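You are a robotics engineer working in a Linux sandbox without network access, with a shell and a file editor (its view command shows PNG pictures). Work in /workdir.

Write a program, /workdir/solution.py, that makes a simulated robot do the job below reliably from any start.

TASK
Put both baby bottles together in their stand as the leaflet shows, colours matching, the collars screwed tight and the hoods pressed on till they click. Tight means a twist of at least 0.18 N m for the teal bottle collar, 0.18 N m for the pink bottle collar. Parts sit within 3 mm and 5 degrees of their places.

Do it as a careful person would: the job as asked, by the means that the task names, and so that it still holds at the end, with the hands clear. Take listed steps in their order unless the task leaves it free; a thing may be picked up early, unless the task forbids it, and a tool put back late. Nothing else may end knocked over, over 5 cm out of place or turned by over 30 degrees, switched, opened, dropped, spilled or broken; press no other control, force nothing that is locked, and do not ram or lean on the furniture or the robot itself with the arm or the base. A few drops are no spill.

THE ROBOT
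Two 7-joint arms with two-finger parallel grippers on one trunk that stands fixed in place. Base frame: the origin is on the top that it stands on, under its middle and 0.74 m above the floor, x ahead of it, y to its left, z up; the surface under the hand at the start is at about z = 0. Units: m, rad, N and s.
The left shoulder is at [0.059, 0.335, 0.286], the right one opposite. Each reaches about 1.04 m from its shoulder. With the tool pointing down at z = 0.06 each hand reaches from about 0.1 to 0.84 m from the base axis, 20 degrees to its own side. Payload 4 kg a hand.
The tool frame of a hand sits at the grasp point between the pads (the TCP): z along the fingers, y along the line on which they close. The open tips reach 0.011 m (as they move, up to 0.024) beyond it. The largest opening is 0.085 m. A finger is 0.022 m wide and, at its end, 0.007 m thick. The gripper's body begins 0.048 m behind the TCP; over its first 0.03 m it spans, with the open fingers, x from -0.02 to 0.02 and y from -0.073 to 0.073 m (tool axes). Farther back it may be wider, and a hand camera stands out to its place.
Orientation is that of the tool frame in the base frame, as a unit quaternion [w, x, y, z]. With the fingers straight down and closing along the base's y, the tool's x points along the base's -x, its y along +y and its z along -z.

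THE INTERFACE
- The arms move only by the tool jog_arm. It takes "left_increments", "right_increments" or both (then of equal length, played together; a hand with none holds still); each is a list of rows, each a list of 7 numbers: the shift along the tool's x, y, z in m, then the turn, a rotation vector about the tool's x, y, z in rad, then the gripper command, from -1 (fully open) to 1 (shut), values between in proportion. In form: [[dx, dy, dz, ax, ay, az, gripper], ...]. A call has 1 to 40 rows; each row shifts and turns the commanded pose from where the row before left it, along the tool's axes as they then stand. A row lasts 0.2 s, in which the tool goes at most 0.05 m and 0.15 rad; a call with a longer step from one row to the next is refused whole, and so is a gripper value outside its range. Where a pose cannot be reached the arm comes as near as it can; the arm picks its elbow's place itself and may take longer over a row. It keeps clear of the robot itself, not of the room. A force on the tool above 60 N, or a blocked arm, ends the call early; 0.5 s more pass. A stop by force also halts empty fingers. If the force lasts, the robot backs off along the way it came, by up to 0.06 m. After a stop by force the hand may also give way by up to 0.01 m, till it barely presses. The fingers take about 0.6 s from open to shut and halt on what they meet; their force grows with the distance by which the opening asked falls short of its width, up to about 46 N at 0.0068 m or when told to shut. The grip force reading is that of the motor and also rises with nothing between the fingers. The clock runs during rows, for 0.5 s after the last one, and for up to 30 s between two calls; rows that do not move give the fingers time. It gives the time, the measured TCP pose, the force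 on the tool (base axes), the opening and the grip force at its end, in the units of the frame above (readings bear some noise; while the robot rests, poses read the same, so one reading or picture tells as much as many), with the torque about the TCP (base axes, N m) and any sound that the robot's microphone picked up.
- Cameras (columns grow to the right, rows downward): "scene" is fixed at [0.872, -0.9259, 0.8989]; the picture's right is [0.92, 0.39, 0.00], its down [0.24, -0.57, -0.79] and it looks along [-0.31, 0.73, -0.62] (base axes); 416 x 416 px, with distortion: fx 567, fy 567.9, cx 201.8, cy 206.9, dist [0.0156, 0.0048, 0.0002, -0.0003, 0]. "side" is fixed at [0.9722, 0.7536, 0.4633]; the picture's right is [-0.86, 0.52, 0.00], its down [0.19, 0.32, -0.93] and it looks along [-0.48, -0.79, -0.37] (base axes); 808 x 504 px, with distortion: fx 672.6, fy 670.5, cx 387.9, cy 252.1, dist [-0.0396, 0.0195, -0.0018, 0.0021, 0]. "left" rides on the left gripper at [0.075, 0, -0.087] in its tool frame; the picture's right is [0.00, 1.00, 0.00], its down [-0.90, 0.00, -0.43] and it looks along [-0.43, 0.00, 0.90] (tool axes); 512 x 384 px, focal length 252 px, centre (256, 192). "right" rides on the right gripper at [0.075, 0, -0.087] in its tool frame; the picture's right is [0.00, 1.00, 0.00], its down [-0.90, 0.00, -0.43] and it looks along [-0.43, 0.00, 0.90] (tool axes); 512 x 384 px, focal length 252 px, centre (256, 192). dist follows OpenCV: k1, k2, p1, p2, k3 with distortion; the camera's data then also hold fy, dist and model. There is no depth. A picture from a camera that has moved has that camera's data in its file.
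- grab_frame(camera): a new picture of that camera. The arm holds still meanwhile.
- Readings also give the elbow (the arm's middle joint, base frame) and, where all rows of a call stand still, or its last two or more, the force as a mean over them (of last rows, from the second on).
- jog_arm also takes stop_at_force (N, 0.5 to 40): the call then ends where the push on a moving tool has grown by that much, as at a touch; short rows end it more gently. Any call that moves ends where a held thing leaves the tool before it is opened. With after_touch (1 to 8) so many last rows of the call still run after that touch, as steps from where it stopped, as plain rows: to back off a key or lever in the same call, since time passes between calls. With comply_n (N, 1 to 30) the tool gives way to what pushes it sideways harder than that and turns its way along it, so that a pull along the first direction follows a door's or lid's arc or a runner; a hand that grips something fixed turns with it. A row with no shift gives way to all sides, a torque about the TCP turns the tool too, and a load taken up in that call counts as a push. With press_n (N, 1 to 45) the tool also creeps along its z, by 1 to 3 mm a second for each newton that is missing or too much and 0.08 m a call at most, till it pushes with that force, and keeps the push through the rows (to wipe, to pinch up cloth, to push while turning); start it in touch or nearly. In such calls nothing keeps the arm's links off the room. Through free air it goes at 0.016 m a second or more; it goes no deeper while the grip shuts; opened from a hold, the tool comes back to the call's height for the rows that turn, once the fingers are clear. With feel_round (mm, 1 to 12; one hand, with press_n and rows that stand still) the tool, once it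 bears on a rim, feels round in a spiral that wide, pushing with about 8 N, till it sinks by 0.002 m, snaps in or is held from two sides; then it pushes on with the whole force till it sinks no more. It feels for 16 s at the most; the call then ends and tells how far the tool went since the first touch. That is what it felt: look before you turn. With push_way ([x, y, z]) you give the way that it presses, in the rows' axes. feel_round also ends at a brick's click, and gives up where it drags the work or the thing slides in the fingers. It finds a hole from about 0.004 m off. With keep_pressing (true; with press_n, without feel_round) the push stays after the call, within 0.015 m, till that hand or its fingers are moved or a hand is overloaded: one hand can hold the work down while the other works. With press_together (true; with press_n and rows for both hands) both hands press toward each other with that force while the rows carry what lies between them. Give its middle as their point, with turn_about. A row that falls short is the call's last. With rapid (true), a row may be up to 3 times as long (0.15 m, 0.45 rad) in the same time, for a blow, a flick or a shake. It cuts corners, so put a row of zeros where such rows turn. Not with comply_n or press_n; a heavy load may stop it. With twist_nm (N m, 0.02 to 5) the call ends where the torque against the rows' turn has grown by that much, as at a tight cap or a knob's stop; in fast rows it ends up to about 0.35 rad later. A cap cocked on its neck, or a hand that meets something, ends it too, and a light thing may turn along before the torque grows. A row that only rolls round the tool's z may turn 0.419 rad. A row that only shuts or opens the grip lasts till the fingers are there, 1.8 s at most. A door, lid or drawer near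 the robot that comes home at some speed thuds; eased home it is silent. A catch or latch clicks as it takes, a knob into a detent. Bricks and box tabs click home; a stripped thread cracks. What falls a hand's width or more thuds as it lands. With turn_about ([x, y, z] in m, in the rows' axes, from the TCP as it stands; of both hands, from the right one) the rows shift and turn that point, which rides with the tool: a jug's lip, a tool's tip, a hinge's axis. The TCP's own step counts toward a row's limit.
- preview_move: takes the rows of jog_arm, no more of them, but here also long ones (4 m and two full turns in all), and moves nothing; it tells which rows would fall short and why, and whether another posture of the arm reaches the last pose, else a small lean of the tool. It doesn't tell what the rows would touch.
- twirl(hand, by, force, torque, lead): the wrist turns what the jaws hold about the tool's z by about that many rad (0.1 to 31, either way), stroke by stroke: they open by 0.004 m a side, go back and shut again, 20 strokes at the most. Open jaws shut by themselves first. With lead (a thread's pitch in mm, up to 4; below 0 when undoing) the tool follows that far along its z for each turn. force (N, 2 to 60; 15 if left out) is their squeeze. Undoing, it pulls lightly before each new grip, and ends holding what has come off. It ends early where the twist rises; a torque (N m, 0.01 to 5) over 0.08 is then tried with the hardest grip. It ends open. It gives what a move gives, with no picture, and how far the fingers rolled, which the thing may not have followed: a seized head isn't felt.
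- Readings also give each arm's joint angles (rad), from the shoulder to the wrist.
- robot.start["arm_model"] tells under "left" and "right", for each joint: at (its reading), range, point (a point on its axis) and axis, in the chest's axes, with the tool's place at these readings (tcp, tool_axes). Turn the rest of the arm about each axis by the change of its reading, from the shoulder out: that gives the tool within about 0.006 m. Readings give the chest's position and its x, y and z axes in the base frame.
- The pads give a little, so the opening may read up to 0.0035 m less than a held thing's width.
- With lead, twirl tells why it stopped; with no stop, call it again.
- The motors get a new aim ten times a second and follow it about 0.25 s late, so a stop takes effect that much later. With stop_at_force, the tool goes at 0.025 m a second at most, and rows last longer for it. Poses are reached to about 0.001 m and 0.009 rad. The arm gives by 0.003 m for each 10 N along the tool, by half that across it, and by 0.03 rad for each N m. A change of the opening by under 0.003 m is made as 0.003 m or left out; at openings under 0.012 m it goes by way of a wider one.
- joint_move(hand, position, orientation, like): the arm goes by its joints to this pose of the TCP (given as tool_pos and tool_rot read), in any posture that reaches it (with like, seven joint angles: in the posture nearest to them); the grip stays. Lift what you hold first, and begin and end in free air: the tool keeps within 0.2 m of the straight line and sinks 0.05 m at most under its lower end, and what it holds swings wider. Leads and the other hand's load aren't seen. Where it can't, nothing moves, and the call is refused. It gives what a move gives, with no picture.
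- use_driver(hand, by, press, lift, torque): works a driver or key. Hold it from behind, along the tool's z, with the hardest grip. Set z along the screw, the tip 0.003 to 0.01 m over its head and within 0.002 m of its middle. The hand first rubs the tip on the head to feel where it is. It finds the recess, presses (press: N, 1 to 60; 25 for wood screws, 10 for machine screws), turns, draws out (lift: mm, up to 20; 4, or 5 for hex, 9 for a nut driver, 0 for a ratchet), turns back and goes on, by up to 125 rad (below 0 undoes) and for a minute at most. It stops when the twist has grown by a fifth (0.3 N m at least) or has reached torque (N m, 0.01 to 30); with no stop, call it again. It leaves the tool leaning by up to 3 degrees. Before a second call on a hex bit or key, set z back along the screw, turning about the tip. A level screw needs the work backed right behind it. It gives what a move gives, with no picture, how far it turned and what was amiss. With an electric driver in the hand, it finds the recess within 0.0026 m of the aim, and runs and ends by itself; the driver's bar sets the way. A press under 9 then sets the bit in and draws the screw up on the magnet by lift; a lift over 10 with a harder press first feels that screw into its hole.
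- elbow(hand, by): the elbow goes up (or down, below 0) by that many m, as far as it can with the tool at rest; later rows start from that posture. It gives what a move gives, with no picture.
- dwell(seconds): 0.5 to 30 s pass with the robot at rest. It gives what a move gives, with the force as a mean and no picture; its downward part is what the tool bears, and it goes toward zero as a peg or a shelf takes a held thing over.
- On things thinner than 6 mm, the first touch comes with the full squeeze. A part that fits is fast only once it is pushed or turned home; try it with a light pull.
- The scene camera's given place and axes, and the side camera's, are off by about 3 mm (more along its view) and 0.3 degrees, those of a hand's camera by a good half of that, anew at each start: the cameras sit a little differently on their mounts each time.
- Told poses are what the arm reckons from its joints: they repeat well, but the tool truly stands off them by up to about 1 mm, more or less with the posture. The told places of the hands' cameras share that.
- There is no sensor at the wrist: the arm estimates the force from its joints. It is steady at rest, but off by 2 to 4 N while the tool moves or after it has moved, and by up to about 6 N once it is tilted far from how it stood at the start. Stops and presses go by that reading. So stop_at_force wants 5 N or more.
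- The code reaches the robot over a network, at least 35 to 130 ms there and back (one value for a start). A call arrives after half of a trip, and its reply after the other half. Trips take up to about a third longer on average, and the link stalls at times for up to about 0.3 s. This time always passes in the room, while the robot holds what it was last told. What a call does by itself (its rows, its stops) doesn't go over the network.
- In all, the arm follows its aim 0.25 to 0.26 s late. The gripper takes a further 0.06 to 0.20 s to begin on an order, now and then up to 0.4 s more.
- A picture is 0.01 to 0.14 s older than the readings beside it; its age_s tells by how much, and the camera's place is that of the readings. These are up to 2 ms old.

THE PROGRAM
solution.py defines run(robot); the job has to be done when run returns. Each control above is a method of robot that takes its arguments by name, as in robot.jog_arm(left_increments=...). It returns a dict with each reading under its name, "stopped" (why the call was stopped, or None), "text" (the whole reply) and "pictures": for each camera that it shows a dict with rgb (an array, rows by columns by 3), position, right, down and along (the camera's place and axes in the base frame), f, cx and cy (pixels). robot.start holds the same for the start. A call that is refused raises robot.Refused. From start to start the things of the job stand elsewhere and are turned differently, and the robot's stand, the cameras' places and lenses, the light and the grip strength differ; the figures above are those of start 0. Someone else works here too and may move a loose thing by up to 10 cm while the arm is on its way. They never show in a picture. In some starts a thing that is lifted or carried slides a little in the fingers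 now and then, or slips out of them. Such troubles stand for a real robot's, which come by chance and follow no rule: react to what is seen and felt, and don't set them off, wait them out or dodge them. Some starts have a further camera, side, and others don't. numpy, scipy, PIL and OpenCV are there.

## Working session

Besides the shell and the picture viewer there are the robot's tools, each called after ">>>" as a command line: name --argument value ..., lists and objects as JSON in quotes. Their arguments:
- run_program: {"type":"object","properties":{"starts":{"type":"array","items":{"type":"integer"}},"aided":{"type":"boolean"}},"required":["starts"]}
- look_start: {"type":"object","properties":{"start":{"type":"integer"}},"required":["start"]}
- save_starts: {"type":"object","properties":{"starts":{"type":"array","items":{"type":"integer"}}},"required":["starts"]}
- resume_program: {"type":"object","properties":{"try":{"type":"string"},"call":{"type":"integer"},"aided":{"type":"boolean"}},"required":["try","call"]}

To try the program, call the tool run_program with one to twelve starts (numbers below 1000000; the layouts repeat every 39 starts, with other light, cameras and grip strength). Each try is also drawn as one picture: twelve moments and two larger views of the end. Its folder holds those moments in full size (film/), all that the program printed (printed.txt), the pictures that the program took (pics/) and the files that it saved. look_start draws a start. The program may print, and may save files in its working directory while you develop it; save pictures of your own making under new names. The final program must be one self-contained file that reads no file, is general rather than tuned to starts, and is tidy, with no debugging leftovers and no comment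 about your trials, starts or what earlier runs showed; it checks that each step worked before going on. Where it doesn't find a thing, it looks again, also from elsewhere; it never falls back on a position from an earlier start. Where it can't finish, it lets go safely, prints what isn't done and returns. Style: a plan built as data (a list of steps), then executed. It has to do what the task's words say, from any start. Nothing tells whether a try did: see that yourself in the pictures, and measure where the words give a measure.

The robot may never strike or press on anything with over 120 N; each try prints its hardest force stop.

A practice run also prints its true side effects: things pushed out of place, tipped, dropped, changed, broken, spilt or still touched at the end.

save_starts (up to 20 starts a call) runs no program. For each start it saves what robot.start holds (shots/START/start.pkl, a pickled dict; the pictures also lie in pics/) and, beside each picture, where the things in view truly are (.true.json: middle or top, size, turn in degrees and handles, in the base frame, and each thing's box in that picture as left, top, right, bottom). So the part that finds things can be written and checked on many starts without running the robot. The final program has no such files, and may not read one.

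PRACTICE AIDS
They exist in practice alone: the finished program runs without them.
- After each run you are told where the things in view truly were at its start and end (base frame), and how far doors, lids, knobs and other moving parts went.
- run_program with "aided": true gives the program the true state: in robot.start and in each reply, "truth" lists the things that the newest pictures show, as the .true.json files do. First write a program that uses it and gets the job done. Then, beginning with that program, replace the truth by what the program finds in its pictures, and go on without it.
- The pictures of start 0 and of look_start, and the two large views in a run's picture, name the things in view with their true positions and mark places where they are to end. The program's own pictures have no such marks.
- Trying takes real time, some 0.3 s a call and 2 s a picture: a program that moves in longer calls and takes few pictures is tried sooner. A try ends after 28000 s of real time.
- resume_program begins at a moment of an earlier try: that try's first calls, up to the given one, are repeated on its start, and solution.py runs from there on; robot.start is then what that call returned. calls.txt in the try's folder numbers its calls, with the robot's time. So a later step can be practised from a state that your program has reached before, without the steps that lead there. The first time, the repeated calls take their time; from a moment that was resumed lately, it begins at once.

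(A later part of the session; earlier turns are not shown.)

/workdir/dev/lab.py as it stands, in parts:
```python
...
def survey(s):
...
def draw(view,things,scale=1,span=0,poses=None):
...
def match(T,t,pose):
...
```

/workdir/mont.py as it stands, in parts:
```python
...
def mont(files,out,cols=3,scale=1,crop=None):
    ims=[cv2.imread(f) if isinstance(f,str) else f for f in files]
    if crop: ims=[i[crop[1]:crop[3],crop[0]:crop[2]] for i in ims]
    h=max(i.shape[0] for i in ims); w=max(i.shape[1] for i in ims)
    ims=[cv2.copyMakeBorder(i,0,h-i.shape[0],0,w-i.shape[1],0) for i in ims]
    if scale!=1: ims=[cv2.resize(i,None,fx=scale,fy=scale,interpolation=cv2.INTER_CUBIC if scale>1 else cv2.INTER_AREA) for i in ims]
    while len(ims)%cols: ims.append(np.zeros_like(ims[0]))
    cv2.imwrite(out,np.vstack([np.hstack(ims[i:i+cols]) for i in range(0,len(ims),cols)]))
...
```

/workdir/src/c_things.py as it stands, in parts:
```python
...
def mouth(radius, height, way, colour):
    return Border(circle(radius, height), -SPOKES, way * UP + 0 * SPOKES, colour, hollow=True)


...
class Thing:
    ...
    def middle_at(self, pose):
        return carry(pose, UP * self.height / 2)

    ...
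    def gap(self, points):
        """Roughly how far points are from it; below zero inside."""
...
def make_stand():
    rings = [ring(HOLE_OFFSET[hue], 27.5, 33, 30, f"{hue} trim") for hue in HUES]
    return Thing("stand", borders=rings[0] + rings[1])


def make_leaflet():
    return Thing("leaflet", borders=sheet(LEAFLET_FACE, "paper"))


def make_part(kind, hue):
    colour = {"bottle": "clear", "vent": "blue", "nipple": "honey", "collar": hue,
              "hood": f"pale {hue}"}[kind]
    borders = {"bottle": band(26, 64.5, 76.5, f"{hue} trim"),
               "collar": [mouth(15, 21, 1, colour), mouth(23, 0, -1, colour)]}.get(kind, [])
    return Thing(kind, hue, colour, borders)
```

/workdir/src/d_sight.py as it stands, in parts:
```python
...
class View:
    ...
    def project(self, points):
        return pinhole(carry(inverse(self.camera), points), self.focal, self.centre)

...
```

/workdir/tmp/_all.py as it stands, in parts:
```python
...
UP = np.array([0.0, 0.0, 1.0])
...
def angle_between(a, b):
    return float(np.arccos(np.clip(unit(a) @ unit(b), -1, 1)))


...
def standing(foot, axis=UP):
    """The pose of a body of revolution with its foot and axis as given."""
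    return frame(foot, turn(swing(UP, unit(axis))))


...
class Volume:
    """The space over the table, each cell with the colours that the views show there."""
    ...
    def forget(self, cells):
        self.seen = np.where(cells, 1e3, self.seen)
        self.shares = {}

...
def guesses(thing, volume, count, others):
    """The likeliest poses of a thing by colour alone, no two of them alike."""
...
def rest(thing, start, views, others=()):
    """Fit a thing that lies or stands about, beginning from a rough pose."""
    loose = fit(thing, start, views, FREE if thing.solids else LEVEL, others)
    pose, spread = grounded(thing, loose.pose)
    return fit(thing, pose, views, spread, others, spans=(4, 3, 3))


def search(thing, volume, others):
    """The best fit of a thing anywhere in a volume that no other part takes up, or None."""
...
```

```bash
cd /workdir && cat src/d_sight.py
```

```text
# ---------------------------------------------------------------- pictures

def pinhole(local, focal, centre):
    return centre + focal * local[..., :2] / np.maximum(local[..., 2:], 1e-3)


class View:
    """One picture of a hand camera, with the tool's pose and the fingers masked out."""

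    def __init__(self, picture, side, tool, width):
        self.side, self.tool, self.rgb = side, tool, picture["rgb"]
        axes = np.column_stack([picture[name] for name in ("right", "down", "along")])
        self.told = frame(picture["position"], Rotation.from_matrix(axes).as_matrix())
        self.remount(np.zeros(6))
        self.focal = picture["f"]
        self.centre = np.array([picture["cx"], picture["cy"]]) - 0.5
        covered = np.zeros(self.rgb.shape[:2], np.uint8)
        for corners in finger_slabs(width):
            fill_hull(covered, self.project(carry(tool, corners)))
        self.open = 1 - cv2.dilate(covered, np.ones((7, 7), np.uint8)).astype(np.float32)
        self.maps = {}

    def remount(self, mount):
        self.mount, self.camera = mount, self.told @ frame(mount[:3], turn(mount[3:]))
        return self

    def project(self, points):
        return pinhole(carry(inverse(self.camera), points), self.focal, self.centre)

    def develop(self, balance):
        """Split the picture into tint, coolness and brightness."""
        smooth = cv2.GaussianBlur(np.float32(self.rgb), (0, 0), 0.8)
        self.maps = dict(zip(("tint", "cool", "light"), balance.split(smooth)))
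        self.maps["gloom"] = -5 * np.minimum(self.maps["light"], 1.0)
        return self

    def remoteness(self, name):
        """How far each pixel is from a colour; about 1 where it stops passing for it."""
        if name not in self.maps:
            colour, maps = COLOURS[name], self.maps
            gaps = [(maps["tint"] - np.clip(maps["tint"], *colour.tint)) / colour.leeway[0],
                    (maps["cool"] - np.clip(maps["cool"], *colour.cool)) / colour.leeway[1],
                    np.maximum(1 - maps["light"] / colour.least_light, 0) / 0.25]
            self.maps[name] = np.minimum(np.sqrt(sum(gap ** 2 for gap in gaps)), 5)
        return self.maps[name]


def likeness(remoteness):
    return 1 / (1 + remoteness ** 4)


def fill_hull(image, pixels):
    cv2.fillConvexPoly(image, cv2.convexHull(np.int32(np.clip(pixels, -4e3, 4e3).round())), 1)


def sample(image, pixels):
    flat = np.float32(pixels).reshape(-1, 2)
    grid = np.resize(flat, (len(flat) // 1024 + 1, 1024, 2))
    values = cv2.remap(image, grid, None, cv2.INTER_LINEAR)
    return values.ravel()[:len(flat)].reshape(pixels.shape[:-1])


class Balance:
    """One camera's white balance: paper is to be grey, and the table to have no tint."""

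    def __init__(self, views):
        table = np.mgrid[0.35:0.64:0.005, -0.35:0.35:0.005, 0:1].reshape(3, -1).T
        seen = []
        for view in views:
            pixels = view.project(table)
            columns, rows = pixels[sample(view.open, pixels) > 0.99].astype(int).T
            seen.append(np.log(view.rgb[rows, columns] + 1.0))
        seen = np.vstack(seen)
        level = seen.mean(axis=1, keepdims=True)
        self.wood = np.exp(np.median(seen - level, axis=0) + np.median(level))
        self.gains = np.array([1.39, 1.11, 0.7]) / self.wood
        colours = np.vstack([cv2.blur(view.rgb, (5, 5))[view.open > 0][::7] for view in views])
        tint, cool, light = self.split(colours)
        pale = (np.abs(tint + 0.025) < 0.02) & (np.abs(cool - 0.01) < 0.1) & (light > 0.6)
        if pale.sum() > 200:
            pale &= cool > np.percentile(cool[pale], 85) - 0.04
            self.gains = 1 / np.median(colours[pale], axis=0)

    def split(self, colours):
        def hue(values):
            red, green, blue = np.moveaxis(np.float32(values * self.gains), -1, 0)
            total = red + green + blue + 0.01
            return (red - green + 0.465 * (blue - green)) / total, (blue - green) / total, total

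        (tint, cool, total), (wood_tint, _, wood_total) = hue(colours), hue(self.wood)
        return tint - np.float32(wood_tint), cool, total / np.float32(wood_total)


# ---------------------------------------------------------------- fitting outlines

@dataclass
class Trace:
    """Points of a thing that should lie on an edge in one picture."""
    points: np.ndarray
    pixels: np.ndarray
    normals: np.ndarray
    colour: str
    hollow: bool = False

    def only(self, keep):
        return Trace(self.points[keep], self.pixels[keep], self.normals[keep],
                     self.colour, self.hollow)


def quarter_turned(tangents):
    return tangents[:, ::-1] * [1, -1] / (np.linalg.norm(tangents, axis=1)[:, None] + 1e-9)


def within(hull, pixels):
    normals = quarter_turned(np.roll(hull, -1, axis=0) - hull)
    return (pixels @ normals.T - (hull * normals).sum(axis=1)).max(axis=1) < 0.5


def silhouette(thing, pose, view):
    """The rim of each solid as a camera sees it, less what the other solids cover."""
    hulls, rims = [], []
    for solid in thing.solids:
        points = carry(pose, solid)
        pixels = view.project(points)
        order = cv2.convexHull(np.float32(pixels), returnPoints=False).ravel()
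        hulls.append(pixels[order])
        loop = np.r_[order, order[0]]
        sides = np.diff(pixels[loop], axis=0)
        run = np.r_[0, np.cumsum(np.linalg.norm(sides, axis=1))]
        stops = np.arange(0, run[-1], max(3.0, run[-1] / 80))
        side = np.searchsorted(run, stops, "right") - 1
        part = ((stops - run[side]) / (run[side + 1] - run[side]))[:, None]
        rims.append(Trace(points[loop[side]] * (1 - part) + points[loop[side + 1]] * part,
                          pixels[loop[side]] + sides[side] * part,
                          quarter_turned(sides[side]), thing.colour))
    for rim, own in zip(rims, hulls):
        covered = [within(hull, rim.pixels + rim.normals) for hull in hulls if hull is not own]
        yield rim.only(~np.any(covered, axis=0)) if covered else rim


def traces(thing, pose, view):
    yield from silhouette(thing, pose, view)
    for border in thing.borders:
        points, facing = carry(pose, border.points), border.facing @ pose[:3, :3].T
        rays = view.camera[:3, 3] - points
        pixels = view.project(points)
        along = np.cross(border.outward @ pose[:3, :3].T, facing)
        normals = quarter_turned(view.project(points + along * MM) - pixels)
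        faces = (rays * facing).sum(axis=1) > 0.2 * np.linalg.norm(rays, axis=1)
        yield Trace(points, pixels, normals, border.colour, border.hollow).only(faces)


def find_edges(trace, view, span):
    """How far along its normal each point's edge lies, in pixels, and how clear it is."""
    steps = np.arange(-span - 2, span + 3)
    pixels = trace.pixels[:, None] + trace.normals[:, None] * steps[:, None]
    remote = sample(view.remoteness(trace.colour), pixels)
    signal = sample(view.maps["gloom"], pixels) if trace.hollow else remote
    rise = signal[:, 3:-1] - signal[:, 1:-3] + 0.5 * (signal[:, 4:] - signal[:, :-4])
    clarity = np.tanh(np.maximum(rise, 0) / 1.5) * sample(view.open, pixels)[:, 2:-2]
    clarity *= likeness(np.minimum(remote[:, :-4], remote[:, 1:-3]))
    peaks = (rise[:, 1:-1] >= rise[:, :-2]) & (rise[:, 1:-1] > rise[:, 2:])
    merit = clarity[:, 1:-1] * peaks * np.exp(-0.5 * (steps[3:-3] / span) ** 2)
    rows, best = np.arange(len(merit)), merit.argmax(axis=1) + 1
    before, at, after = (rise[rows, best + shift] for shift in (-1, 0, 1))
    fraction = np.clip(0.5 * (after - before) / np.maximum(2 * at - before - after, 1e-6), -1, 1)
    return best - span + fraction, clarity[rows, best] * peaks[rows, best - 1]


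def cover_of(view, others, thing, pose):
    """The pixels where something else stands in front of a thing."""
    cover = np.zeros(view.open.shape, np.uint8)
    eye = view.camera[:3, 3]
    distance = np.linalg.norm(thing.middle_at(pose) - eye)
    for other in others:
        if other is not thing and np.linalg.norm(other.middle - eye) < distance:
            for solid in other.solids:
                fill_hull(cover, view.project(carry(other.pose, solid)))
    return view.open * (1 - cv2.dilate(cover, np.ones((5, 5), np.uint8)))


def measure(thing, pose, view, visible, span):
    """The visible points of a thing, their normals, and the offset and clarity of their edges."""
    found = [(np.empty((0, 3)), np.empty((0, 2)), np.empty(0), np.empty(0))]
    for trace in traces(thing, pose, view):
        seen = sample(visible, trace.pixels) > 0.99
        trace = trace.only(seen & thing.shown(pose, trace.points))
        if len(trace.points):
            found.append((trace.points, trace.normals, *find_edges(trace, view, span)))
    return [np.concatenate(column) for column in zip(*found)]


def slopes(view, points, normals, pivot):
    """Pixels along each normal for a shift of the points, and for a turn about the pivot."""
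    local = carry(inverse(view.camera), points)
    depth = np.maximum(local[:, 2:], 1e-3)
    pull = np.c_[normals, -(normals * local[:, :2]).sum(axis=1) / depth[:, 0]]
    pull = (view.focal * pull / depth) @ view.camera[:3, :3].T
    return np.c_[pull, np.cross(points - pivot, pull)]


def evidence(thing, pose, view, visible, span, pivot):
    """The normal equations of one view for a thing's motion, and how many points met an edge.

    The view itself may be a little out of place, and may show edges a little swollen.
    """
    points, normals, offsets, clarity = measure(thing, pose, view, visible, span)
    rows = slopes(view, points, normals, pivot)
    rows = np.c_[rows, rows[:, :3] * 0.6 * MM, np.full(len(rows), 0.6)]
    weights = clarity / (1 + (3 * offsets / span) ** 2)
    full, pull = rows.T @ (rows * weights[:, None]), rows.T @ (weights * offsets)
    excuse = full[:6, 6:] @ np.linalg.inv(full[6:, 6:] + np.eye(4))
    return (full[:6, :6] - excuse @ full[6:, :6], pull[:6] - excuse @ pull[6:],
            np.array([clarity @ (np.abs(offsets) < 2), len(offsets)]))


def in_view(view, thing, pose):
    points = np.vstack(thing.solids + [border.points for border in thing.borders])[::5]
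    return sample(view.open, view.project(carry(pose, points))).mean() > 0.15


@dataclass
class Fit:
    """A pose, the share of the outline that met an edge, and how many points that was."""
    pose: np.ndarray
    support: float
    points: float


def fit(thing, start, views, spread, others=(), spans=(10, 8, 6, 4, 3, 3), axes=np.eye(3),
        riders=()):
    """Draw a thing's outline onto the edges, within a spread along and about the given axes.

    Riders are parts that sit on it; they move along, and their outlines count too.
    """
    members = [(thing, start)] + [(rider, rider.pose) for rider in riders]
    sightings = [(member, pose, view, cover_of(view, others, member, pose))
                 for member, pose in members for view in views if in_view(view, member, pose)]
    basis = np.kron(np.eye(2), axes)
    stiffness = basis @ np.diag(1 / np.square(spread)) @ basis.T
    centre, motion, met, count = thing.middle_at(start), np.eye(4), 0, 0
    for span in spans if sightings else ():
        pivot = carry(motion, centre)
        terms = [evidence(member, motion @ pose, view, visible, span, pivot)
                 for member, pose, view, visible in sightings]
        matrix, vector, (met, count) = (sum(column) for column in zip(*terms))
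        moved = np.r_[pivot - centre, turn_vector(motion[:3, :3])]
        step = np.linalg.solve(matrix + stiffness, vector - stiffness @ moved)
        motion = frame(pivot + step[:3], turn(step[3:])) @ frame(-pivot) @ motion
    return Fit(motion @ start, met / max(count, 1), met)


def mount_error(views, things, spreads):
    """How one camera sits off its told place, from things seen with the hand turned about."""
    matrix = np.diag(1 / np.square([0.001, 0.001, 0.002, 0.002, 0.002, 0.003]))
    vector = -matrix @ views[0].mount
    for thing, spread in zip(things, spreads):
        joint, pull = np.diag(np.r_[1 / np.square(spread), np.zeros(6)]), np.zeros(12)
        for view in views:
            if in_view(view, thing, thing.pose):
                visible = cover_of(view, things, thing, thing.pose)
                block, push, _ = evidence(thing, thing.pose, view, visible, 4, thing.middle)
                axes = view.camera[:3, :3]
                lever = np.cross(axes.T, thing.middle - view.camera[:3, 3]).T
                link = np.c_[np.eye(6), -np.block([[axes, lever], [0 * axes, axes]])]
                joint, pull = joint + link.T @ block @ link, pull + link.T @ push
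        excuse = joint[6:, :6] @ np.linalg.inv(joint[:6, :6])
        matrix = matrix + joint[6:, 6:] - excuse @ joint[:6, 6:]
        vector = vector + pull[6:] - excuse @ pull[:6]
    return views[0].mount + np.linalg.solve(matrix, vector)
```

```bash
cd /workdir && cat src/e_search.py src/f_arm.py && cat dev/lab.py tmp/v11.py && cat solution.py | head -150
```

```text
# ---------------------------------------------------------------- searching

CELL, LAYER = 0.005, 0.006
FREE = (0.01, 0.01, 0.004, 0.3, 0.3, 0.3)
RESTING = (0.01, 0.01, 0.0007, 0.1, 0.1, 0.1)
LEVEL = (0.01, 0.01, 0.0003, 0.002, 0.002, 0.2)
RESTING_TILTS = {"bottle": (90, 55), "vent": (77,), "nipple": (112,), "collar": (90,),
                 "hood": (96,)}


class Volume:
    """The space over the table, each cell with the colours that the views show there."""

    def __init__(self, views, low=(0.0, -0.7), high=(1.0, 0.7)):
        self.views, self.low, self.shares = views, np.array(low), {}
        cells = np.mgrid[0:0.11:LAYER, low[0]:high[0]:CELL, low[1]:high[1]:CELL]
        self.cells = np.float32(np.stack([cells[1], cells[2], cells[0]], axis=-1))
        self.pixels = [np.float32(view.project(self.cells)) for view in views]
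        self.seen = sum(sample(view.open, pixels) for view, pixels in zip(views, self.pixels))

    def share(self, colour):
        if colour not in self.shares:
            votes = sum(sample(likeness(view.remoteness(colour)) * view.open, pixels)
                        for view, pixels in zip(self.views, self.pixels))
            self.shares[colour] = votes / (self.seen + 0.5)
        return self.shares[colour]

    def forget(self, cells):
        self.seen = np.where(cells, 1e3, self.seen)
        self.shares = {}

    def mean_share(self, colour, points):
        """For every place on the table, the mean share of a colour at points set down there."""
        share = self.share(colour)
        total = np.zeros(share.shape[1:], np.float32)
        steps = np.round(points / [CELL, CELL, LAYER]).astype(int)
        steps = steps[steps[:, 2] < len(share)]
        rows, columns = total.shape
        for x, y, z in steps:
            total[max(-x, 0):rows - max(x, 0), max(-y, 0):columns - max(y, 0)] += \
                share[max(z, 0), max(x, 0):rows + min(x, 0), max(y, 0):columns + min(y, 0)]
        return total / max(len(steps), 1)


def probes(thing, pose):
    """By colour, points that should show it and points round about that should not."""
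    groups = {}
    if thing.solids:
        levels = np.vstack([np.linspace(solid[0], solid[-1], 2 + int(np.ptp(solid[:, 1]) / 0.02))
                            for solid in thing.profile]) / MM
        groups[thing.colour] = [[circle(0.7 * r, z)[::6] for r, z in levels],
                                [circle(r + 14, z)[::6] for r, z in levels]]
    for border in thing.borders:
        if border.hollow and (pose[:3, :3] @ border.facing[0])[2] < 0.5:
            continue
        inside, outside = groups.setdefault(border.colour, [[], []])
        inside.append((border.points - 0.003 * border.outward)[::2])
        outside.append((border.points + 0.014 * border.outward)[::2])
    for colour, sides in groups.items():
        sides = [carry(pose, np.vstack(points)) for points in sides]
        yield colour, *(points[thing.shown(pose, points)] for points in sides)


def resting_poses(thing):
    """The ways in which a thing may rest, with its middle over the origin."""
    if not thing.solids:
        return [frame(rotation=turn(UP * yaw)) for yaw in np.radians(np.arange(0, 360, 4))]
    axes = [UP, -UP] + [np.sin(tilt) * spoke + np.cos(tilt) * UP for spoke in SPOKES[::2]
                        for tilt in np.radians(RESTING_TILTS[thing.kind])]
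    poses = [standing(-axis * thing.height / 2, axis) for axis in axes]
    return [shifted(pose, UP * ((VENT_IN_HOLDER if thing.is_holstered(pose) else 0.005)
                                - thing.lowest_at(pose))) for pose in poses]


def guesses(thing, volume, count, others):
    """The likeliest poses of a thing by colour alone, no two of them alike."""
    found, taken = [], np.zeros(volume.cells.shape[1:3], bool)
    for other in others:
        if other is not thing and other.solids and thing.solids:
            gaps = np.linalg.norm(volume.cells[0, ..., :2] - other.middle[:2], axis=-1)
            taken |= gaps < other.radius + 0.4 * thing.radius
    for pose in resting_poses(thing):
        scores = np.prod([np.maximum(volume.mean_share(colour, inside)
                                     - 0.7 * volume.mean_share(colour, outside), 0)
                          for colour, inside, outside in probes(thing, pose)], axis=0)
        scores[taken] = 0
        for _ in range(3):
            x, y = np.unravel_index(scores.argmax(), scores.shape)
            found.append((scores[x, y], shifted(pose, volume.cells[0, x, y])))
            scores[max(x - 8, 0):x + 9, max(y - 8, 0):y + 9] = 0
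    kept = []
    for score, pose in sorted(found, key=lambda entry: -entry[0]):
        if score > 0 and len(kept) < count and not any(alike(thing, pose, other)
                                                       for _, other in kept):
            kept.append((score, pose))
    return kept


def alike(thing, pose, other):
    axis = 2 if thing.solids else 0
    gap = np.linalg.norm(thing.middle_at(pose) - thing.middle_at(other))
    return gap < 0.03 and angle_between(pose[:3, axis], other[:3, axis]) < 1.0


def grounded(thing, pose):
    """The nearest pose in which a part truly rests, and how freely it may leave that pose."""
    if not thing.solids:
        return frame(pose[:3, 3] * [1, 1, 0], turn(turn_vector(pose[:3, :3]) * UP)), LEVEL
    spread, axis = RESTING, pose[:3, 2]
    if thing.is_holstered(pose) or abs(axis[2]) > np.cos(np.radians(4)):
        axis = UP * np.sign(axis[2])
        pose, spread = standing(thing.middle_at(pose) - axis * thing.height / 2, axis), LEVEL
    bottom = thing.lowest_at(pose)
    floor = VENT_IN_HOLDER if thing.is_holstered(pose) else BOARD_TOP * (bottom > BOARD_TOP / 2)
    return shifted(pose, UP * (floor - bottom)), spread


def rest(thing, start, views, others=()):
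    """Fit a thing that lies or stands about, beginning from a rough pose."""
    loose = fit(thing, start, views, FREE if thing.solids else LEVEL, others)
    pose, spread = grounded(thing, loose.pose)
    return fit(thing, pose, views, spread, others, spans=(4, 3, 3))


def search(thing, volume, others):
    """The best fit of a thing anywhere in a volume that no other part takes up, or None."""
    best, best_merit = None, 0
    for score, pose in guesses(thing, volume, 5, others):
        found = rest(thing, pose, volume.views, others)
        merit = found.support * score ** 0.5
        if found.support > 0.4 and found.points > 25 and merit > best_merit:
            best, best_merit = found, merit
    return best
# ---------------------------------------------------------------- the arms

class Chain:
    """The kinematics of one arm, to foresee where its joints and links will go."""

    def __init__(self, model, chest):
        self.zero = np.array(model["at"])
        self.limits = np.array(model["range"])
        self.points = carry(chest, model["point"])
        self.axes = np.array([unit(axis) for axis in model["axis"]]) @ chest[:3, :3].T
        self.tool = chest @ frame(model["tcp"], np.array(model["tool_axes"]).T)

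    def forward(self, joints):
        """The tool's pose, and a point on and the direction of each joint's axis."""
        moved, points, axes = np.eye(4), np.empty((7, 3)), np.empty((7, 3))
        for i, change in enumerate(joints - self.zero):
            points[i], axes[i] = carry(moved, self.points[i]), moved[:3, :3] @ self.axes[i]
            rotation = turn(self.axes[i] * change)
            moved = moved @ frame(self.points[i] - rotation @ self.points[i], rotation)
        return moved @ self.tool, points, axes

    def follow(self, joints, poses):
        """The joint angles along a path, or None where the arm can't keep to it."""
        trail = []
        for pose in poses:
            for _ in range(6):
                tool, points, axes = self.forward(joints)
                spin = cv2.Rodrigues(pose[:3, :3] @ tool[:3, :3].T)[0].ravel()
                error = np.r_[pose[:3, 3] - tool[:3, 3], spin]
                if np.abs(error).max() < 0.004:
                    break
                jacobian = np.vstack([np.cross(axes, tool[:3, 3] - points).T, axes.T])
                step = np.linalg.solve(jacobian @ jacobian.T + 1e-4 * np.eye(6), error)
                joints = joints + jacobian.T @ step
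            else:
                return None
            trail.append(joints)
        return np.array(trail)

    def slack(self, joints):
        """How far the nearest joint is from the end of its range."""
        return float(np.minimum(joints - self.limits[:, 0], self.limits[:, 1] - joints).min())


def glide(start, goal, laps=0, stride=0.045):
    """Poses one row apart from start to goal; laps adds full turns about the vertical."""
    (yaw, lean), (last_yaw, last_lean) = yaw_and_lean(start), yaw_and_lean(goal)
    spin = wrapped(last_yaw - yaw) + 2 * np.pi * laps
    shift = goal[:3, 3] - start[:3, 3]
    rotation = np.hypot(spin, np.linalg.norm(last_lean - lean))
    rotation += 0.5 * min(abs(spin), np.linalg.norm(last_lean - lean))
    count = max(1, int(np.ceil(max(np.linalg.norm(shift) / stride, rotation / 0.14))))
    return [tool_pose(start[:3, 3] + shift * s, yaw + spin * s, lean + (last_lean - lean) * s)
            for s in np.arange(1, count + 1) / count]


class Arm:
    """One arm: its latest readings and the pose and opening that it was last told."""

    def __init__(self, rig, side):
        self.rig, self.side = rig, side
        start = rig.robot.start
        chest = frame(start["chest position"], np.array(start["chest axes"]).T)
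        self.chain = Chain(start["arm_model"][side], chest)
        self.told = self.pose
        self.asked = self.width

    def reading(self, name):
        return np.array(self.rig.reply[f"{self.side}_{name}"])

    @property
    def pose(self):
        w, x, y, z = self.reading("tool_rot")
        return frame(self.reading("tool_pos"), Rotation.from_quat([x, y, z, w]).as_matrix())

    @property
    def width(self):
        return float(self.reading("grip_width"))

    @property
    def joints(self):
        return self.reading("joint angles")

    def rows(self, poses):
        grip = float(np.clip(1 - 2 * self.asked / FULL_OPENING, -1, 1))
        rows = []
        for before, after in zip([self.told] + poses, poses):
            step = inverse(before) @ after
            rows.append([*map(float, step[:3, 3]), *map(float, turn_vector(step[:3, :3])), grip])
        return rows

    def go(self, poses, **options):
        return self.rig.play({self: poses}, **options)

    def open_to(self, width):
        self.asked = width
        return self.go([self.told])


class Rig:
    """The robot's two arms behind one stream of replies."""

    def __init__(self, robot):
        self.robot, self.reply = robot, robot.start
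        self.arms = {side: Arm(self, side) for side in ("left", "right")}

    def play(self, paths, **options):
        """Take arms through their poses together; returns why that stopped, or None."""
        count = max(len(poses) for poses in paths.values())
        paths = {arm: poses + poses[-1:] * (count - len(poses)) for arm, poses in paths.items()}
        for first in range(0, count, 40):
            parts = {arm: poses[first:first + 40] for arm, poses in paths.items()}
            rows = {f"{arm.side}_increments": arm.rows(poses) for arm, poses in parts.items()}
            self.reply = self.robot.jog_arm(**rows, **options)
            for arm, poses in parts.items():
                arm.told = arm.pose if self.reply["stopped"] else poses[-1]
            if self.reply["stopped"]:
                break
        return self.reply["stopped"]
import sys,glob,time; sys.path.insert(0,'/workdir')
from mont import *
import types
_src='\n\n'.join(open(f).read() for f in sorted(glob.glob('/workdir/src/*.py')))
open('/workdir/tmp/_all.py','w').write(_src); sys.path.insert(0,'/workdir/tmp')
from _all import *
np.set_printoptions(precision=3,suppress=True,linewidth=170)
def survey(s):
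    d=pk(f'/workdir/data/survey_{s}.pkl')
    V=[View(v['pic'],v['side'],v['pose'],v['width']) for v in d['views']]
    for side in('left','right'):
        g=Balance([v for v in V if v.side==side])
        for v in V:
            if v.side==side: v.develop(g)
    T={}
    for v in d['views']:
        for t in v['truth']: T[(t['name'],round(t['centre'][1],2))]=t
    return V,list(T.values())
def draw(view,things,scale=1,span=0,poses=None):
    im=cv2.resize(np.ascontiguousarray(view.rgb[:,:,::-1]),None,fx=scale,fy=scale,interpolation=cv2.INTER_CUBIC)
    for i,t in enumerate(things):
        pose=t.pose if poses is None else poses[i]
        if pose is None or not in_view(view,t,pose): continue
        for tr in traces(t,pose,view):
            tr=tr.only((sample(view.open,tr.pixels)>.99)&t.shown(pose,tr.points)) if len(tr.points) else tr
            if not len(tr.points): continue
            for p in tr.pixels: cv2.circle(im,tuple(np.int32((p+.5)*scale)),1 if scale>1 else 0,(0,0,255),-1)
            if span:
                o,c=find_edges(tr,view,span)
                for p,w in zip(tr.pixels+tr.normals*o[:,None],c):
                    if w>.3: cv2.circle(im,tuple(np.int32((p+.5)*scale)),1,(0,255,0),-1)
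    return im
def crops(V,t,size=90,scale=3,span=3):
    out=[]
    for v in V:
        c=v.project(t.middle)
        if not in_view(v,t,t.pose): continue
        im=cv2.copyMakeBorder(draw(v,[t],scale,span),*[400*scale]*4,0)
        x,y=np.int32((c+400-size/2)*scale); cr=im[y:y+size*scale,x:x+size*scale]
        if cr.shape[:2]==(size*scale,)*2: out.append(cr)
    return out
def match(T,t,pose):
    c=t.middle_at(pose); hue=t.name.split()[0]
    key={'stand':'stand','leaflet':'leaflet','bottle':hue+' baby bottle','vent':'vent','nipple':'nipple','collar':hue+' bottle collar','hood':hue+' bottle hood'}[t.kind]
    c2=[x for x in T if key in x['name']]
    if not c2: return np.full(3,999.),{'tilt':-1}
    x=min(c2,key=lambda x:np.linalg.norm(np.array(x['centre'])[:2]-c[:2]))
    e=(c-x['centre'])*1000
    if not t.solids: e[2]=np.degrees(wrapped(np.arctan2(pose[1,0],pose[0,0])-np.radians(x['yaw']-90*(t.kind=='leaflet'))))
    return e,x
from dev.lab import *
import sys,pickle
R={}; out={}
for s in (map(int,sys.argv[1:]) if sys.argv[1:] else range(39)):
    t0=time.time(); V,T=survey(s); vol=Volume(V)
    th=[make_leaflet(),make_stand()]+[make_part(k,h) for k in('collar','hood','bottle','vent','nipple') for h in('pink','teal')]
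    found=[]; sup={}
    for t in th:
        f=search(t,vol,[x for x in found if x.solids])
        if f is None: print(s,t.name,'not found'); continue
        t.pose=f.pose; found.append(t)
        if t.kind=='leaflet': vol.forget(t.gap(vol.cells)<0.008)
    parts=[x for x in found if x.solids]
    for _ in range(2):
        for side in('left','right'):
            W=[v for v in V if v.side==side]; use=[t for t in found if t.kind!='leaflet']
            m=mount_error(W,use,[grounded(t,t.pose)[1] for t in use])
            for v in W: v.remount(m)
        for t in found: f=rest(t,t.pose,V,parts); t.pose=f.pose; sup[t.name]=f.support
    for t in found:
        e,x=match(T,t,t.pose); dt=np.degrees(angle_between(t.pose[:3,2],UP))-x['tilt']
        R.setdefault(t.kind,[]).append(np.r_[e,dt,sup[t.name]])
        if np.abs(e).max()>(8 if t.kind=='leaflet' else 5) or abs(dt)>9 or sup[t.name]<.45: print(s,t.name,'e',e.round(1),'tilt',round(np.degrees(angle_between(t.pose[:3,2],UP))),x['tilt'],'sup %.2f'%sup[t.name])
    out[s]=dict(poses={t.name:t.pose for t in found},mounts={v.side:v.mount for v in V})
for k,x in R.items():
    x=np.array(x); print(f'{k:8s} med',np.median(x,0).round(2),'p90',np.percentile(np.abs(x[:,:4]),90,axis=0).round(1),'minsup %.2f'%x[:,4].min())
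print(time.time()-t0)
if not sys.argv[1:]: pickle.dump(out,open('data/found.pkl','wb'))
"""Assemble two baby bottles in their stand: bottles, vents, nipples, collars, hoods.

Every part is a body of revolution. The hand cameras find it by its colour and fit its
outline, a small planner picks a grasp that is clear of everything else, and each step
of the plan is checked by sight, feel or sound before the next one begins.
"""
from dataclasses import dataclass, field

import cv2
import numpy as np
from scipy.spatial.transform import Rotation

UP = np.array([0.0, 0.0, 1.0])
MM = 0.001


# ---------------------------------------------------------------- geometry

def unit(v):
    v = np.asarray(v, float)
    return v / max(np.linalg.norm(v), 1e-12)


def turn(vector):
    """The rotation matrix of a rotation vector."""
    return cv2.Rodrigues(np.asarray(vector, float))[0]


def turn_vector(matrix):
    return Rotation.from_matrix(matrix).as_rotvec()


def angle_between(a, b):
    return float(np.arccos(np.clip(unit(a) @ unit(b), -1, 1)))


def swing(a, b):
    """The rotation vector of the shortest turn from direction a to direction b."""
    axis = np.cross(a, b)
    if np.linalg.norm(axis) < 1e-9:
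        axis = np.cross(a, np.roll(np.abs(a), 1) + [0.1, 0.0, 0.0])
    return unit(axis) * angle_between(a, b)


def frame(position=(0, 0, 0), rotation=np.eye(3)):
    pose = np.eye(4)
    pose[:3, :3], pose[:3, 3] = rotation, position
    return pose


def inverse(pose):
    return frame(-pose[:3, :3].T @ pose[:3, 3], pose[:3, :3].T)


def carry(pose, points):
    """Points given in a frame, expressed in that frame's parent."""
    return np.asarray(points) @ pose[:3, :3].T + pose[:3, 3]


def shifted(pose, shift):
    return frame(pose[:3, 3] + shift, pose[:3, :3])


def backed(pose, distance):
    """A tool pose drawn back along its own fingers."""
    return shifted(pose, -distance * pose[:3, 2])


def standing(foot, axis=UP):
    """The pose of a body of revolution with its foot and axis as given."""
    return frame(foot, turn(swing(UP, unit(axis))))


def tool_pose(position, yaw, lean=(0, 0, 0)):
    """Fingers down, turned by yaw about the vertical, then leant by a rotation vector."""
    return frame(position, turn(lean) @ turn(UP * yaw) @ np.diag([-1.0, 1.0, -1.0]))


def yaw_and_lean(pose):
    lean = swing(-UP, pose[:3, 2])
    side = turn(-lean) @ pose[:3, 1]
    return float(np.arctan2(-side[0], side[1])), lean


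def wrapped(angle):
    return (angle + np.pi) % (2 * np.pi) - np.pi
# ---------------------------------------------------------------- the arms

class Chain:
    """The kinematics of one arm, to foresee where its joints and links will go."""

    def __init__(self, model, chest):
        self.zero = np.array(model["at"])
        self.limits = np.array(model["range"])
        self.points = carry(chest, model["point"])
        self.axes = np.array([unit(axis) for axis in model["axis"]]) @ chest[:3, :3].T
        self.tool = chest @ frame(model["tcp"], np.array(model["tool_axes"]).T)

    def forward(self, joints):
        """The tool's pose, and a point on and the direction of each joint's axis."""
        moved, points, axes = np.eye(4), np.empty((7, 3)), np.empty((7, 3))
        for i, change in enumerate(joints - self.zero):
            points[i], axes[i] = carry(moved, self.points[i]), moved[:3, :3] @ self.axes[i]
            rotation = turn(self.axes[i] * change)
            moved = moved @ frame(self.points[i] - rotation @ self.points[i], rotation)
        return moved @ self.tool, points, axes

    def follow(self, joints, poses):
        """The joint angles along a path, or None where the arm can't keep to it."""
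        trail = []
        for pose in poses:
            for _ in range(6):
                tool, points, axes = self.forward(joints)
                spin = cv2.Rodrigues(pose[:3, :3] @ tool[:3, :3].T)[0].ravel()
                error = np.r_[pose[:3, 3] - tool[:3, 3], spin]
                if np.abs(error).max() < 0.004:
                    break
                jacobian = np.vstack([np.cross(axes, tool[:3, 3] - points).T, axes.T])
                step = np.linalg.solve(jacobian @ jacobian.T + 1e-4 * np.eye(6), error)
                joints = joints + jacobian.T @ step
            else:
                return None
            trail.append(joints)
        return np.array(trail)

    def slack(self, joints):
        """How far the nearest joint is from the end of its range."""
        return float(np.minimum(joints - self.limits[:, 0], self.limits[:, 1] - joints).min())


def glide(start, goal, laps=0, stride=0.045):
    """Poses one row apart from start to goal; laps adds full turns about the vertical."""
    (yaw, lean), (last_yaw, last_lean) = yaw_and_lean(start), yaw_and_lean(goal)
    spin = wrapped(last_yaw - yaw) + 2 * np.pi * laps
    shift = goal[:3, 3] - start[:3, 3]
    rotation = np.hypot(spin, np.linalg.norm(last_lean - lean))
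    rotation += 0.5 * min(abs(spin), np.linalg.norm(last_lean - lean))
    count = max(1, int(np.ceil(max(np.linalg.norm(shift) / stride, rotation / 0.14))))
    return [tool_pose(start[:3, 3] + shift * s, yaw + spin * s, lean + (last_lean - lean) * s)
            for s in np.arange(1, count + 1) / count]


class Arm:
    """One arm: its latest readings and the pose and opening that it was last told."""

    def __init__(self, rig, side):
        self.rig, self.side = rig, side
        start = rig.robot.start
        chest = frame(start["chest position"], np.array(start["chest axes"]).T)
        self.chain = Chain(start["arm_model"][side], chest)
```

```bash
cd /workdir && cat dev/survey_data.py && cat mont.py && cat tools.py && ls runs | head -60 && ls tmp && cat shots/0/pics/000_scene.true.json | head -c 2500
```

```text
import pickle
FULL_OPENING=0.085
SURVEY=[(0.42,0,0),(0.60,0,0),(0.55,0,0.5),(0.54,0,1),(0.36,0,1)]
def run(robot):
    rig=Rig(robot); L,R=rig.arms['left'],rig.arms['right']
    out=[]; log=[]
    def play(P):
        pred={a:a.chain.follow(a.joints,p) for a,p in P.items()}; q0={a:a.joints for a in P}
        s=rig.play({a:p+p[-1:] for a,p in P.items()})
        for a in P:
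            log.append((a.side,q0[a],P[a],a.joints,a.pose))
            e=np.linalg.norm(a.pose[:3,3]-a.told[:3,3])
            if s or e>0.003: print(a.side,s,e)
    play({a:glide(a.told,shifted(a.told,UP*(0.33-a.told[2,3]))) for a in(L,R)})
    for x,_,k in SURVEY:
        play({a:glide(a.told,tool_pose([x,y,0.33],s*k*3.1)) for a,y,s in((L,0.22,1),(R,-0.26,-1))})
        for a in(L,R):
            r=robot.grab_frame(camera=a.side)
            out.append(dict(side=a.side,pic=r['pictures'][a.side],pose=a.pose,width=a.width,truth=r.get('truth')))
    pickle.dump(dict(views=out,log=log,model=robot.start['arm_model']),open('survey.pkl','wb'))
import sys,cv2,numpy as np
def mont(files,out,cols=3,scale=1,crop=None):
    ims=[cv2.imread(f) if isinstance(f,str) else f for f in files]
    if crop: ims=[i[crop[1]:crop[3],crop[0]:crop[2]] for i in ims]
    h=max(i.shape[0] for i in ims); w=max(i.shape[1] for i in ims)
    ims=[cv2.copyMakeBorder(i,0,h-i.shape[0],0,w-i.shape[1],0) for i in ims]
    if scale!=1: ims=[cv2.resize(i,None,fx=scale,fy=scale,interpolation=cv2.INTER_CUBIC if scale>1 else cv2.INTER_AREA) for i in ims]
    while len(ims)%cols: ims.append(np.zeros_like(ims[0]))
    cv2.imwrite(out,np.vstack([np.hstack(ims[i:i+cols]) for i in range(0,len(ims),cols)]))
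import pickle
def pk(f): return pickle.load(open(f,'rb'))
def bgr(f): return np.ascontiguousarray(pk(f)['pic']['rgb'][:,:,::-1])
def proj(p,X):
    d=np.asarray(X)-p['position']; z=d@p['along']
    return np.stack([p['cx']+p['f']*(d@p['right'])/z,p['cy']+p.get('fy',p['f'])*(d@p['down'])/z],-1)
def rect(p,o,u,v,ur,vr,s=10000,grid=0.005):
    a=np.arange(ur[0],ur[1],1/s);b=np.arange(vr[1],vr[0],-1/s)
    X=np.array(o)+a[None,:,None]*np.array(u)+b[:,None,None]*np.array(v)
    m=proj(p,X).astype(np.float32)
    im=cv2.remap(np.ascontiguousarray(p['rgb'][:,:,::-1]),m[...,0],m[...,1],cv2.INTER_CUBIC)
    ov=im.copy()
    for g in np.arange(np.ceil(ur[0]/grid),ur[1]/grid):
        x=int(round((g*grid-ur[0])*s)); cv2.line(ov,(x,0),(x,im.shape[0]),(0,255,255),1)
    for g in np.arange(np.ceil(vr[0]/grid),vr[1]/grid):
        y=int(round((vr[1]-g*grid)*s)); cv2.line(ov,(0,y),(im.shape[1],y),(0,255,255),1)
    im=cv2.addWeighted(im,.7,ov,.3,0)
    for g in np.arange(np.ceil(ur[0]/grid),ur[1]/grid):
        if g%2==0: cv2.putText(im,'%d'%round(g*grid*1000),(int((g*grid-ur[0])*s)-8,12),0,.4,(0,0,255),1)
    for g in np.arange(np.ceil(vr[0]/grid),vr[1]/grid):
        cv2.putText(im,'%d'%round(g*grid*1000),(0,int((vr[1]-g*grid)*s)+4),0,.4,(0,0,255),1)
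    return im
import json,glob,pickle,numpy as np,cv2
def truth(s):
    out={}
    for f in sorted(glob.glob(f'/workdir/shots/{s}/pics/*.true.json')):
        for t in json.load(open(f))['things']:
            k=(t['name'],tuple(t['centre']))
            out[k]=t
    return list(out.values())
def start(s): return pickle.load(open(f'/workdir/shots/{s}/start.pkl','rb'))
003_start0
004_start0
005_start0
006_start0
007_start0
008_start0
009_start13
010_start0
011_start0
011_start11
011_start4
011_start9
012_start1
012_start10
012_start12
012_start13
012_start14
012_start15
012_start2
012_start3
012_start5
012_start6
012_start7
012_start8
013_start16
013_start17
013_start18
013_start19
013_start20
013_start21
013_start22
013_start23
013_start24
013_start25
013_start26
013_start27
014_start28
014_start29
014_start30
014_start31
014_start32
014_start33
014_start34
014_start35
014_start36
014_start37
014_start38
_all.py
a.png
all.txt
b.png
rec.pkl
sc0.png
sc1.png
sc2.png
sc3.png
v1.py
v10.py
v11.py
v12.py
v2.py
v3.py
v3b.py
v4.py
v5.py
v6.py
v7.py
v8.py
v9.py
{"time_s": 0.0, "things": [{"name": "bottle stand", "centre": [0.457, 0.046, 0.015], "size": [0.2, 0.088, 0.03], "yaw": 135.0, "tilt": 0, "foot_top_z": [0.0, 0.03], "box": [170, 194, 231, 259]}, {"name": "teal baby bottle", "centre": [0.359, -0.176, 0.058], "size": [0.052, 0.052, 0.098], "yaw": -18.0, "tilt": 0, "foot_top_z": [0.009, 0.107], "box": [103, 236, 130, 283]}, {"name": "bottle vent", "centre": [0.371, -0.316, 0.063], "size": [0.041, 0.041, 0.081], "yaw": 85.0, "tilt": 0, "foot_top_z": [0.022, 0.103], "box": [74, 287, 95, 304]}, {"name": "bottle nipple", "centre": [0.445, -0.157, 0.026], "size": [0.041, 0.041, 0.042], "yaw": 178.0, "tilt": 19, "foot_top_z": [0.0, 0.053], "box": [146, 266, 165, 289]}, {"name": "pink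 baby bottle", "centre": [0.45, 0.368, 0.058], "size": [0.052, 0.052, 0.098], "yaw": -179.0, "tilt": 0, "foot_top_z": [0.009, 0.107], "box": [232, 126, 251, 164]}, {"name": "bottle vent", "centre": [0.355, 0.345, 0.063], "size": [0.041, 0.041, 0.081], "yaw": 90.0, "tilt": 0, "foot_top_z": [0.022, 0.103], "box": [200, 127, 214, 137]}, {"name": "bottle nipple", "centre": [0.45, 0.292, 0.03], "size": [0.041, 0.041, 0.042], "yaw": 95.0, "tilt": 0, "foot_top_z": [0.009, 0.051], "box": [224, 160, 239, 178]}, {"name": "teal bottle collar", "centre": [0.529, -0.183, 0.02], "size": [0.055, 0.055, 0.021], "yaw": 151.0, "tilt": 0, "foot_top_z": [0.009, 0.03], "box": [175, 285, 201, 310]}, {"name": "teal bottle hood", "centre": [0.58, -0.281, 0.034], "size": [0.055, 0.055, 0.05], "yaw": -124.0, "tilt": 0, "foot_top_z": [0.009, 0.059], "box": [177, 319, 206, 354]}, {"name": "pink bottle collar", "centre": [0.529, 0.31, 0.02], "size": [0.055, 0.055, 0.021], "yaw": 170.0, "tilt": 0, "foot_top_z": [0.009, 0.03], "box": [251, 166, 271, 182]}, {"name": "pink bottle hood", "centre": [0.578, 0.215, 0.031], "size": [0.055, 0.055, 0.05], "yaw": -131.0, "tilt": 15, "foot_top_z": [-0.002, 0.065], "box": [255, 182, 279, 208]}, {"name": "right bottle parts board", "centre": [0.439, 0.295, 0.041], "size": [0.2, 0.26, 0.082], "yaw": 90.0, "tilt": 0, "foot_top_z": [0.0, 0.082], "box": [172, 132, 284, 205]}, {"name": "baby bottle leaflet", "centre": [0.185, -0.025, 0.133], "size": [0.42, 0.193, 0.265], "yaw": 89.0, "tilt": 0, "foot_top_z": [0.0, 0.265], "box": [-12, 83, 161, 287]}, {"name": "left bottle parts board", "centre": [0.46, -0.273, 0.041], "size": [0.2, 0.26, 0.082], "yaw": 85.0, "tilt": 0, "foot_top_z": [0.0, 0.082], "box": [58, 271, 217, 386]}, {"name": 
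```

View /workdir/start0/pics/000_side.png

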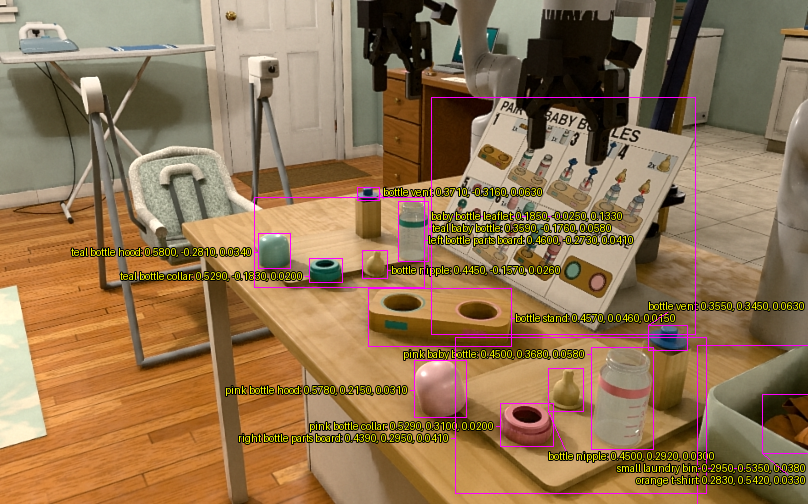

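```bash
cd /workdir && python3 - <<'E'
import re
p='src/c_things.py'; s=open(p).read()
s=s.replace('''               "collar": [mouth(15, 21, 1, colour), mouth(23, 0, -1, colour)]}.get(kind, [])''','''               "collar": [mouth(15, 21, 1, colour), mouth(23, 0, -1, colour)],
               "hood": [mouth(24, 0, -1, colour)]}.get(kind, [])''')
open(p,'w').write(s)
E
cat > tmp/v13.py <<'E'
from dev.lab import *
import sys
s=int(sys.argv[1]); kind,hue=sys.argv[2:4]
V,T=survey(s); vol=Volume(V)
th=[make_leaflet(),make_stand()]+[make_part(k,h) for k in('collar','hood') for h in('pink','teal')]
found=[]
for t in th:
    f=search(t,vol,[x for x in found if x.solids])
    if f is None: continue
    t.pose=f.pose; found.append(t)
    if t.kind=='leaflet': vol.forget(t.gap(vol.cells)<0.008)
t=make_part(kind,hue); others=[x for x in found if x.solids]
for sc,pose in guesses(t,vol,5,others):
    f=rest(t,pose,V,others); e,x=match(T,t,f.pose)
    print('%.3f'%sc,t.middle_at(pose),round(np.degrees(angle_between(pose[:3,2],UP))),'->',e.round(1),round(np.degrees(angle_between(f.pose[:3,2],UP))),'sup %.2f pts %.0f'%(f.support,f.points))
print(x)
c=np.array(x['centre']); t.pose=standing(c-UP*t.height/2)
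sc,pose=guesses(t,vol,5,others)[0]; t.pose=rest(t,pose,V,others).pose
out=[]
for v in V:
    p=v.project(c)
    if not(0<p[0]<512 and 0<p[1]<384): continue
    im=cv2.copyMakeBorder(draw(v,[t],2,3),*[400]*4,0); X,Y=np.int32((p+200-75)*2); out.append(im[Y:Y+300,X:X+300])
mont(out,'tmp/a.png',cols=4)
E
python3 -m tmp.v13 13 bottle pink; cp tmp/a.png tmp/b.png; python3 -m tmp.v13 20 bottle pink; python3 -m tmp.v13 29 bottle teal
```

```text
0.047 [0.315 0.165 0.052] 55 -> [-165.5  -50.6   -5.9] 65 sup 0.16 pts 72
0.043 [0.425 0.53  0.031] 90 -> [-65.4 315.5 -29.6] 87 sup 0.06 pts 23
0.039 [0.32  0.51  0.052] 55 -> [-169.3  310.9   -7.9] 70 sup 0.21 pts 43
0.036 [0.445 0.51  0.052] 55 -> [-47.3 291.6  -5.9] 65 sup 0.09 pts 37
0.034 [0.44  0.555 0.031] 90 -> [-48.1 350.7 -27.5] 100 sup 0.06 pts 21
{'name': 'pink baby bottle', 'centre': [0.489, 0.21, 0.058], 'size': [0.052, 0.052, 0.098], 'yaw': -147.0, 'tilt': 0, 'foot_top_z': [0.009, 0.107]}
0.054 [0.425 0.625 0.031] 90 -> [-21.3 436.9 -31. ] 90 sup 0.15 pts 31
0.043 [0.335 0.605 0.052] 55 -> [-113.6  429.7   -5.5] 62 sup 0.25 pts 35
0.042 [0.41  0.61  0.052] 55 -> [-30.9 442.1  -4. ] 20 sup 0.21 pts 30
0.038 [0.35  0.175 0.052] 55 -> [-92.5 -15.  -13.7] 80 sup 0.19 pts 84
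0.034 [0.425 0.665 0.031] 90 -> [-38.3 485.2 -21.2] 115 sup 0.12 pts 13
{'name': 'pink baby bottle', 'centre': [0.445, 0.185, 0.058], 'size': [0.052, 0.052, 0.098], 'yaw': 90.0, 'tilt': 0, 'foot_top_z': [0.009, 0.107]}
0.107 [ 0.33  -0.22   0.052] 55 -> [ 6.   0.8 11.3] 75 sup 0.31 pts 144
0.092 [ 0.285 -0.235  0.031] 90 -> [-37.1  -6.4  -0. ] 87 sup 0.23 pts 96
0.083 [ 0.285 -0.205  0.031] 90 -> [-33.2   7.3   4.4] 84 sup 0.23 pts 107
0.073 [0.385 0.57  0.031] 90 -> [ 66.3 777.6   5. ] 103 sup 0.22 pts 71
0.070 [0.43  0.515 0.052] 55 -> [112.9 732.3  23.9] 44 sup 0.18 pts 73
{'name': 'teal baby bottle', 'centre': [0.319, -0.215, 0.026], 'size': [0.052, 0.052, 0.098], 'yaw': -91.0, 'tilt': 90, 'foot_top_z': [0.0, 0.052]}
```

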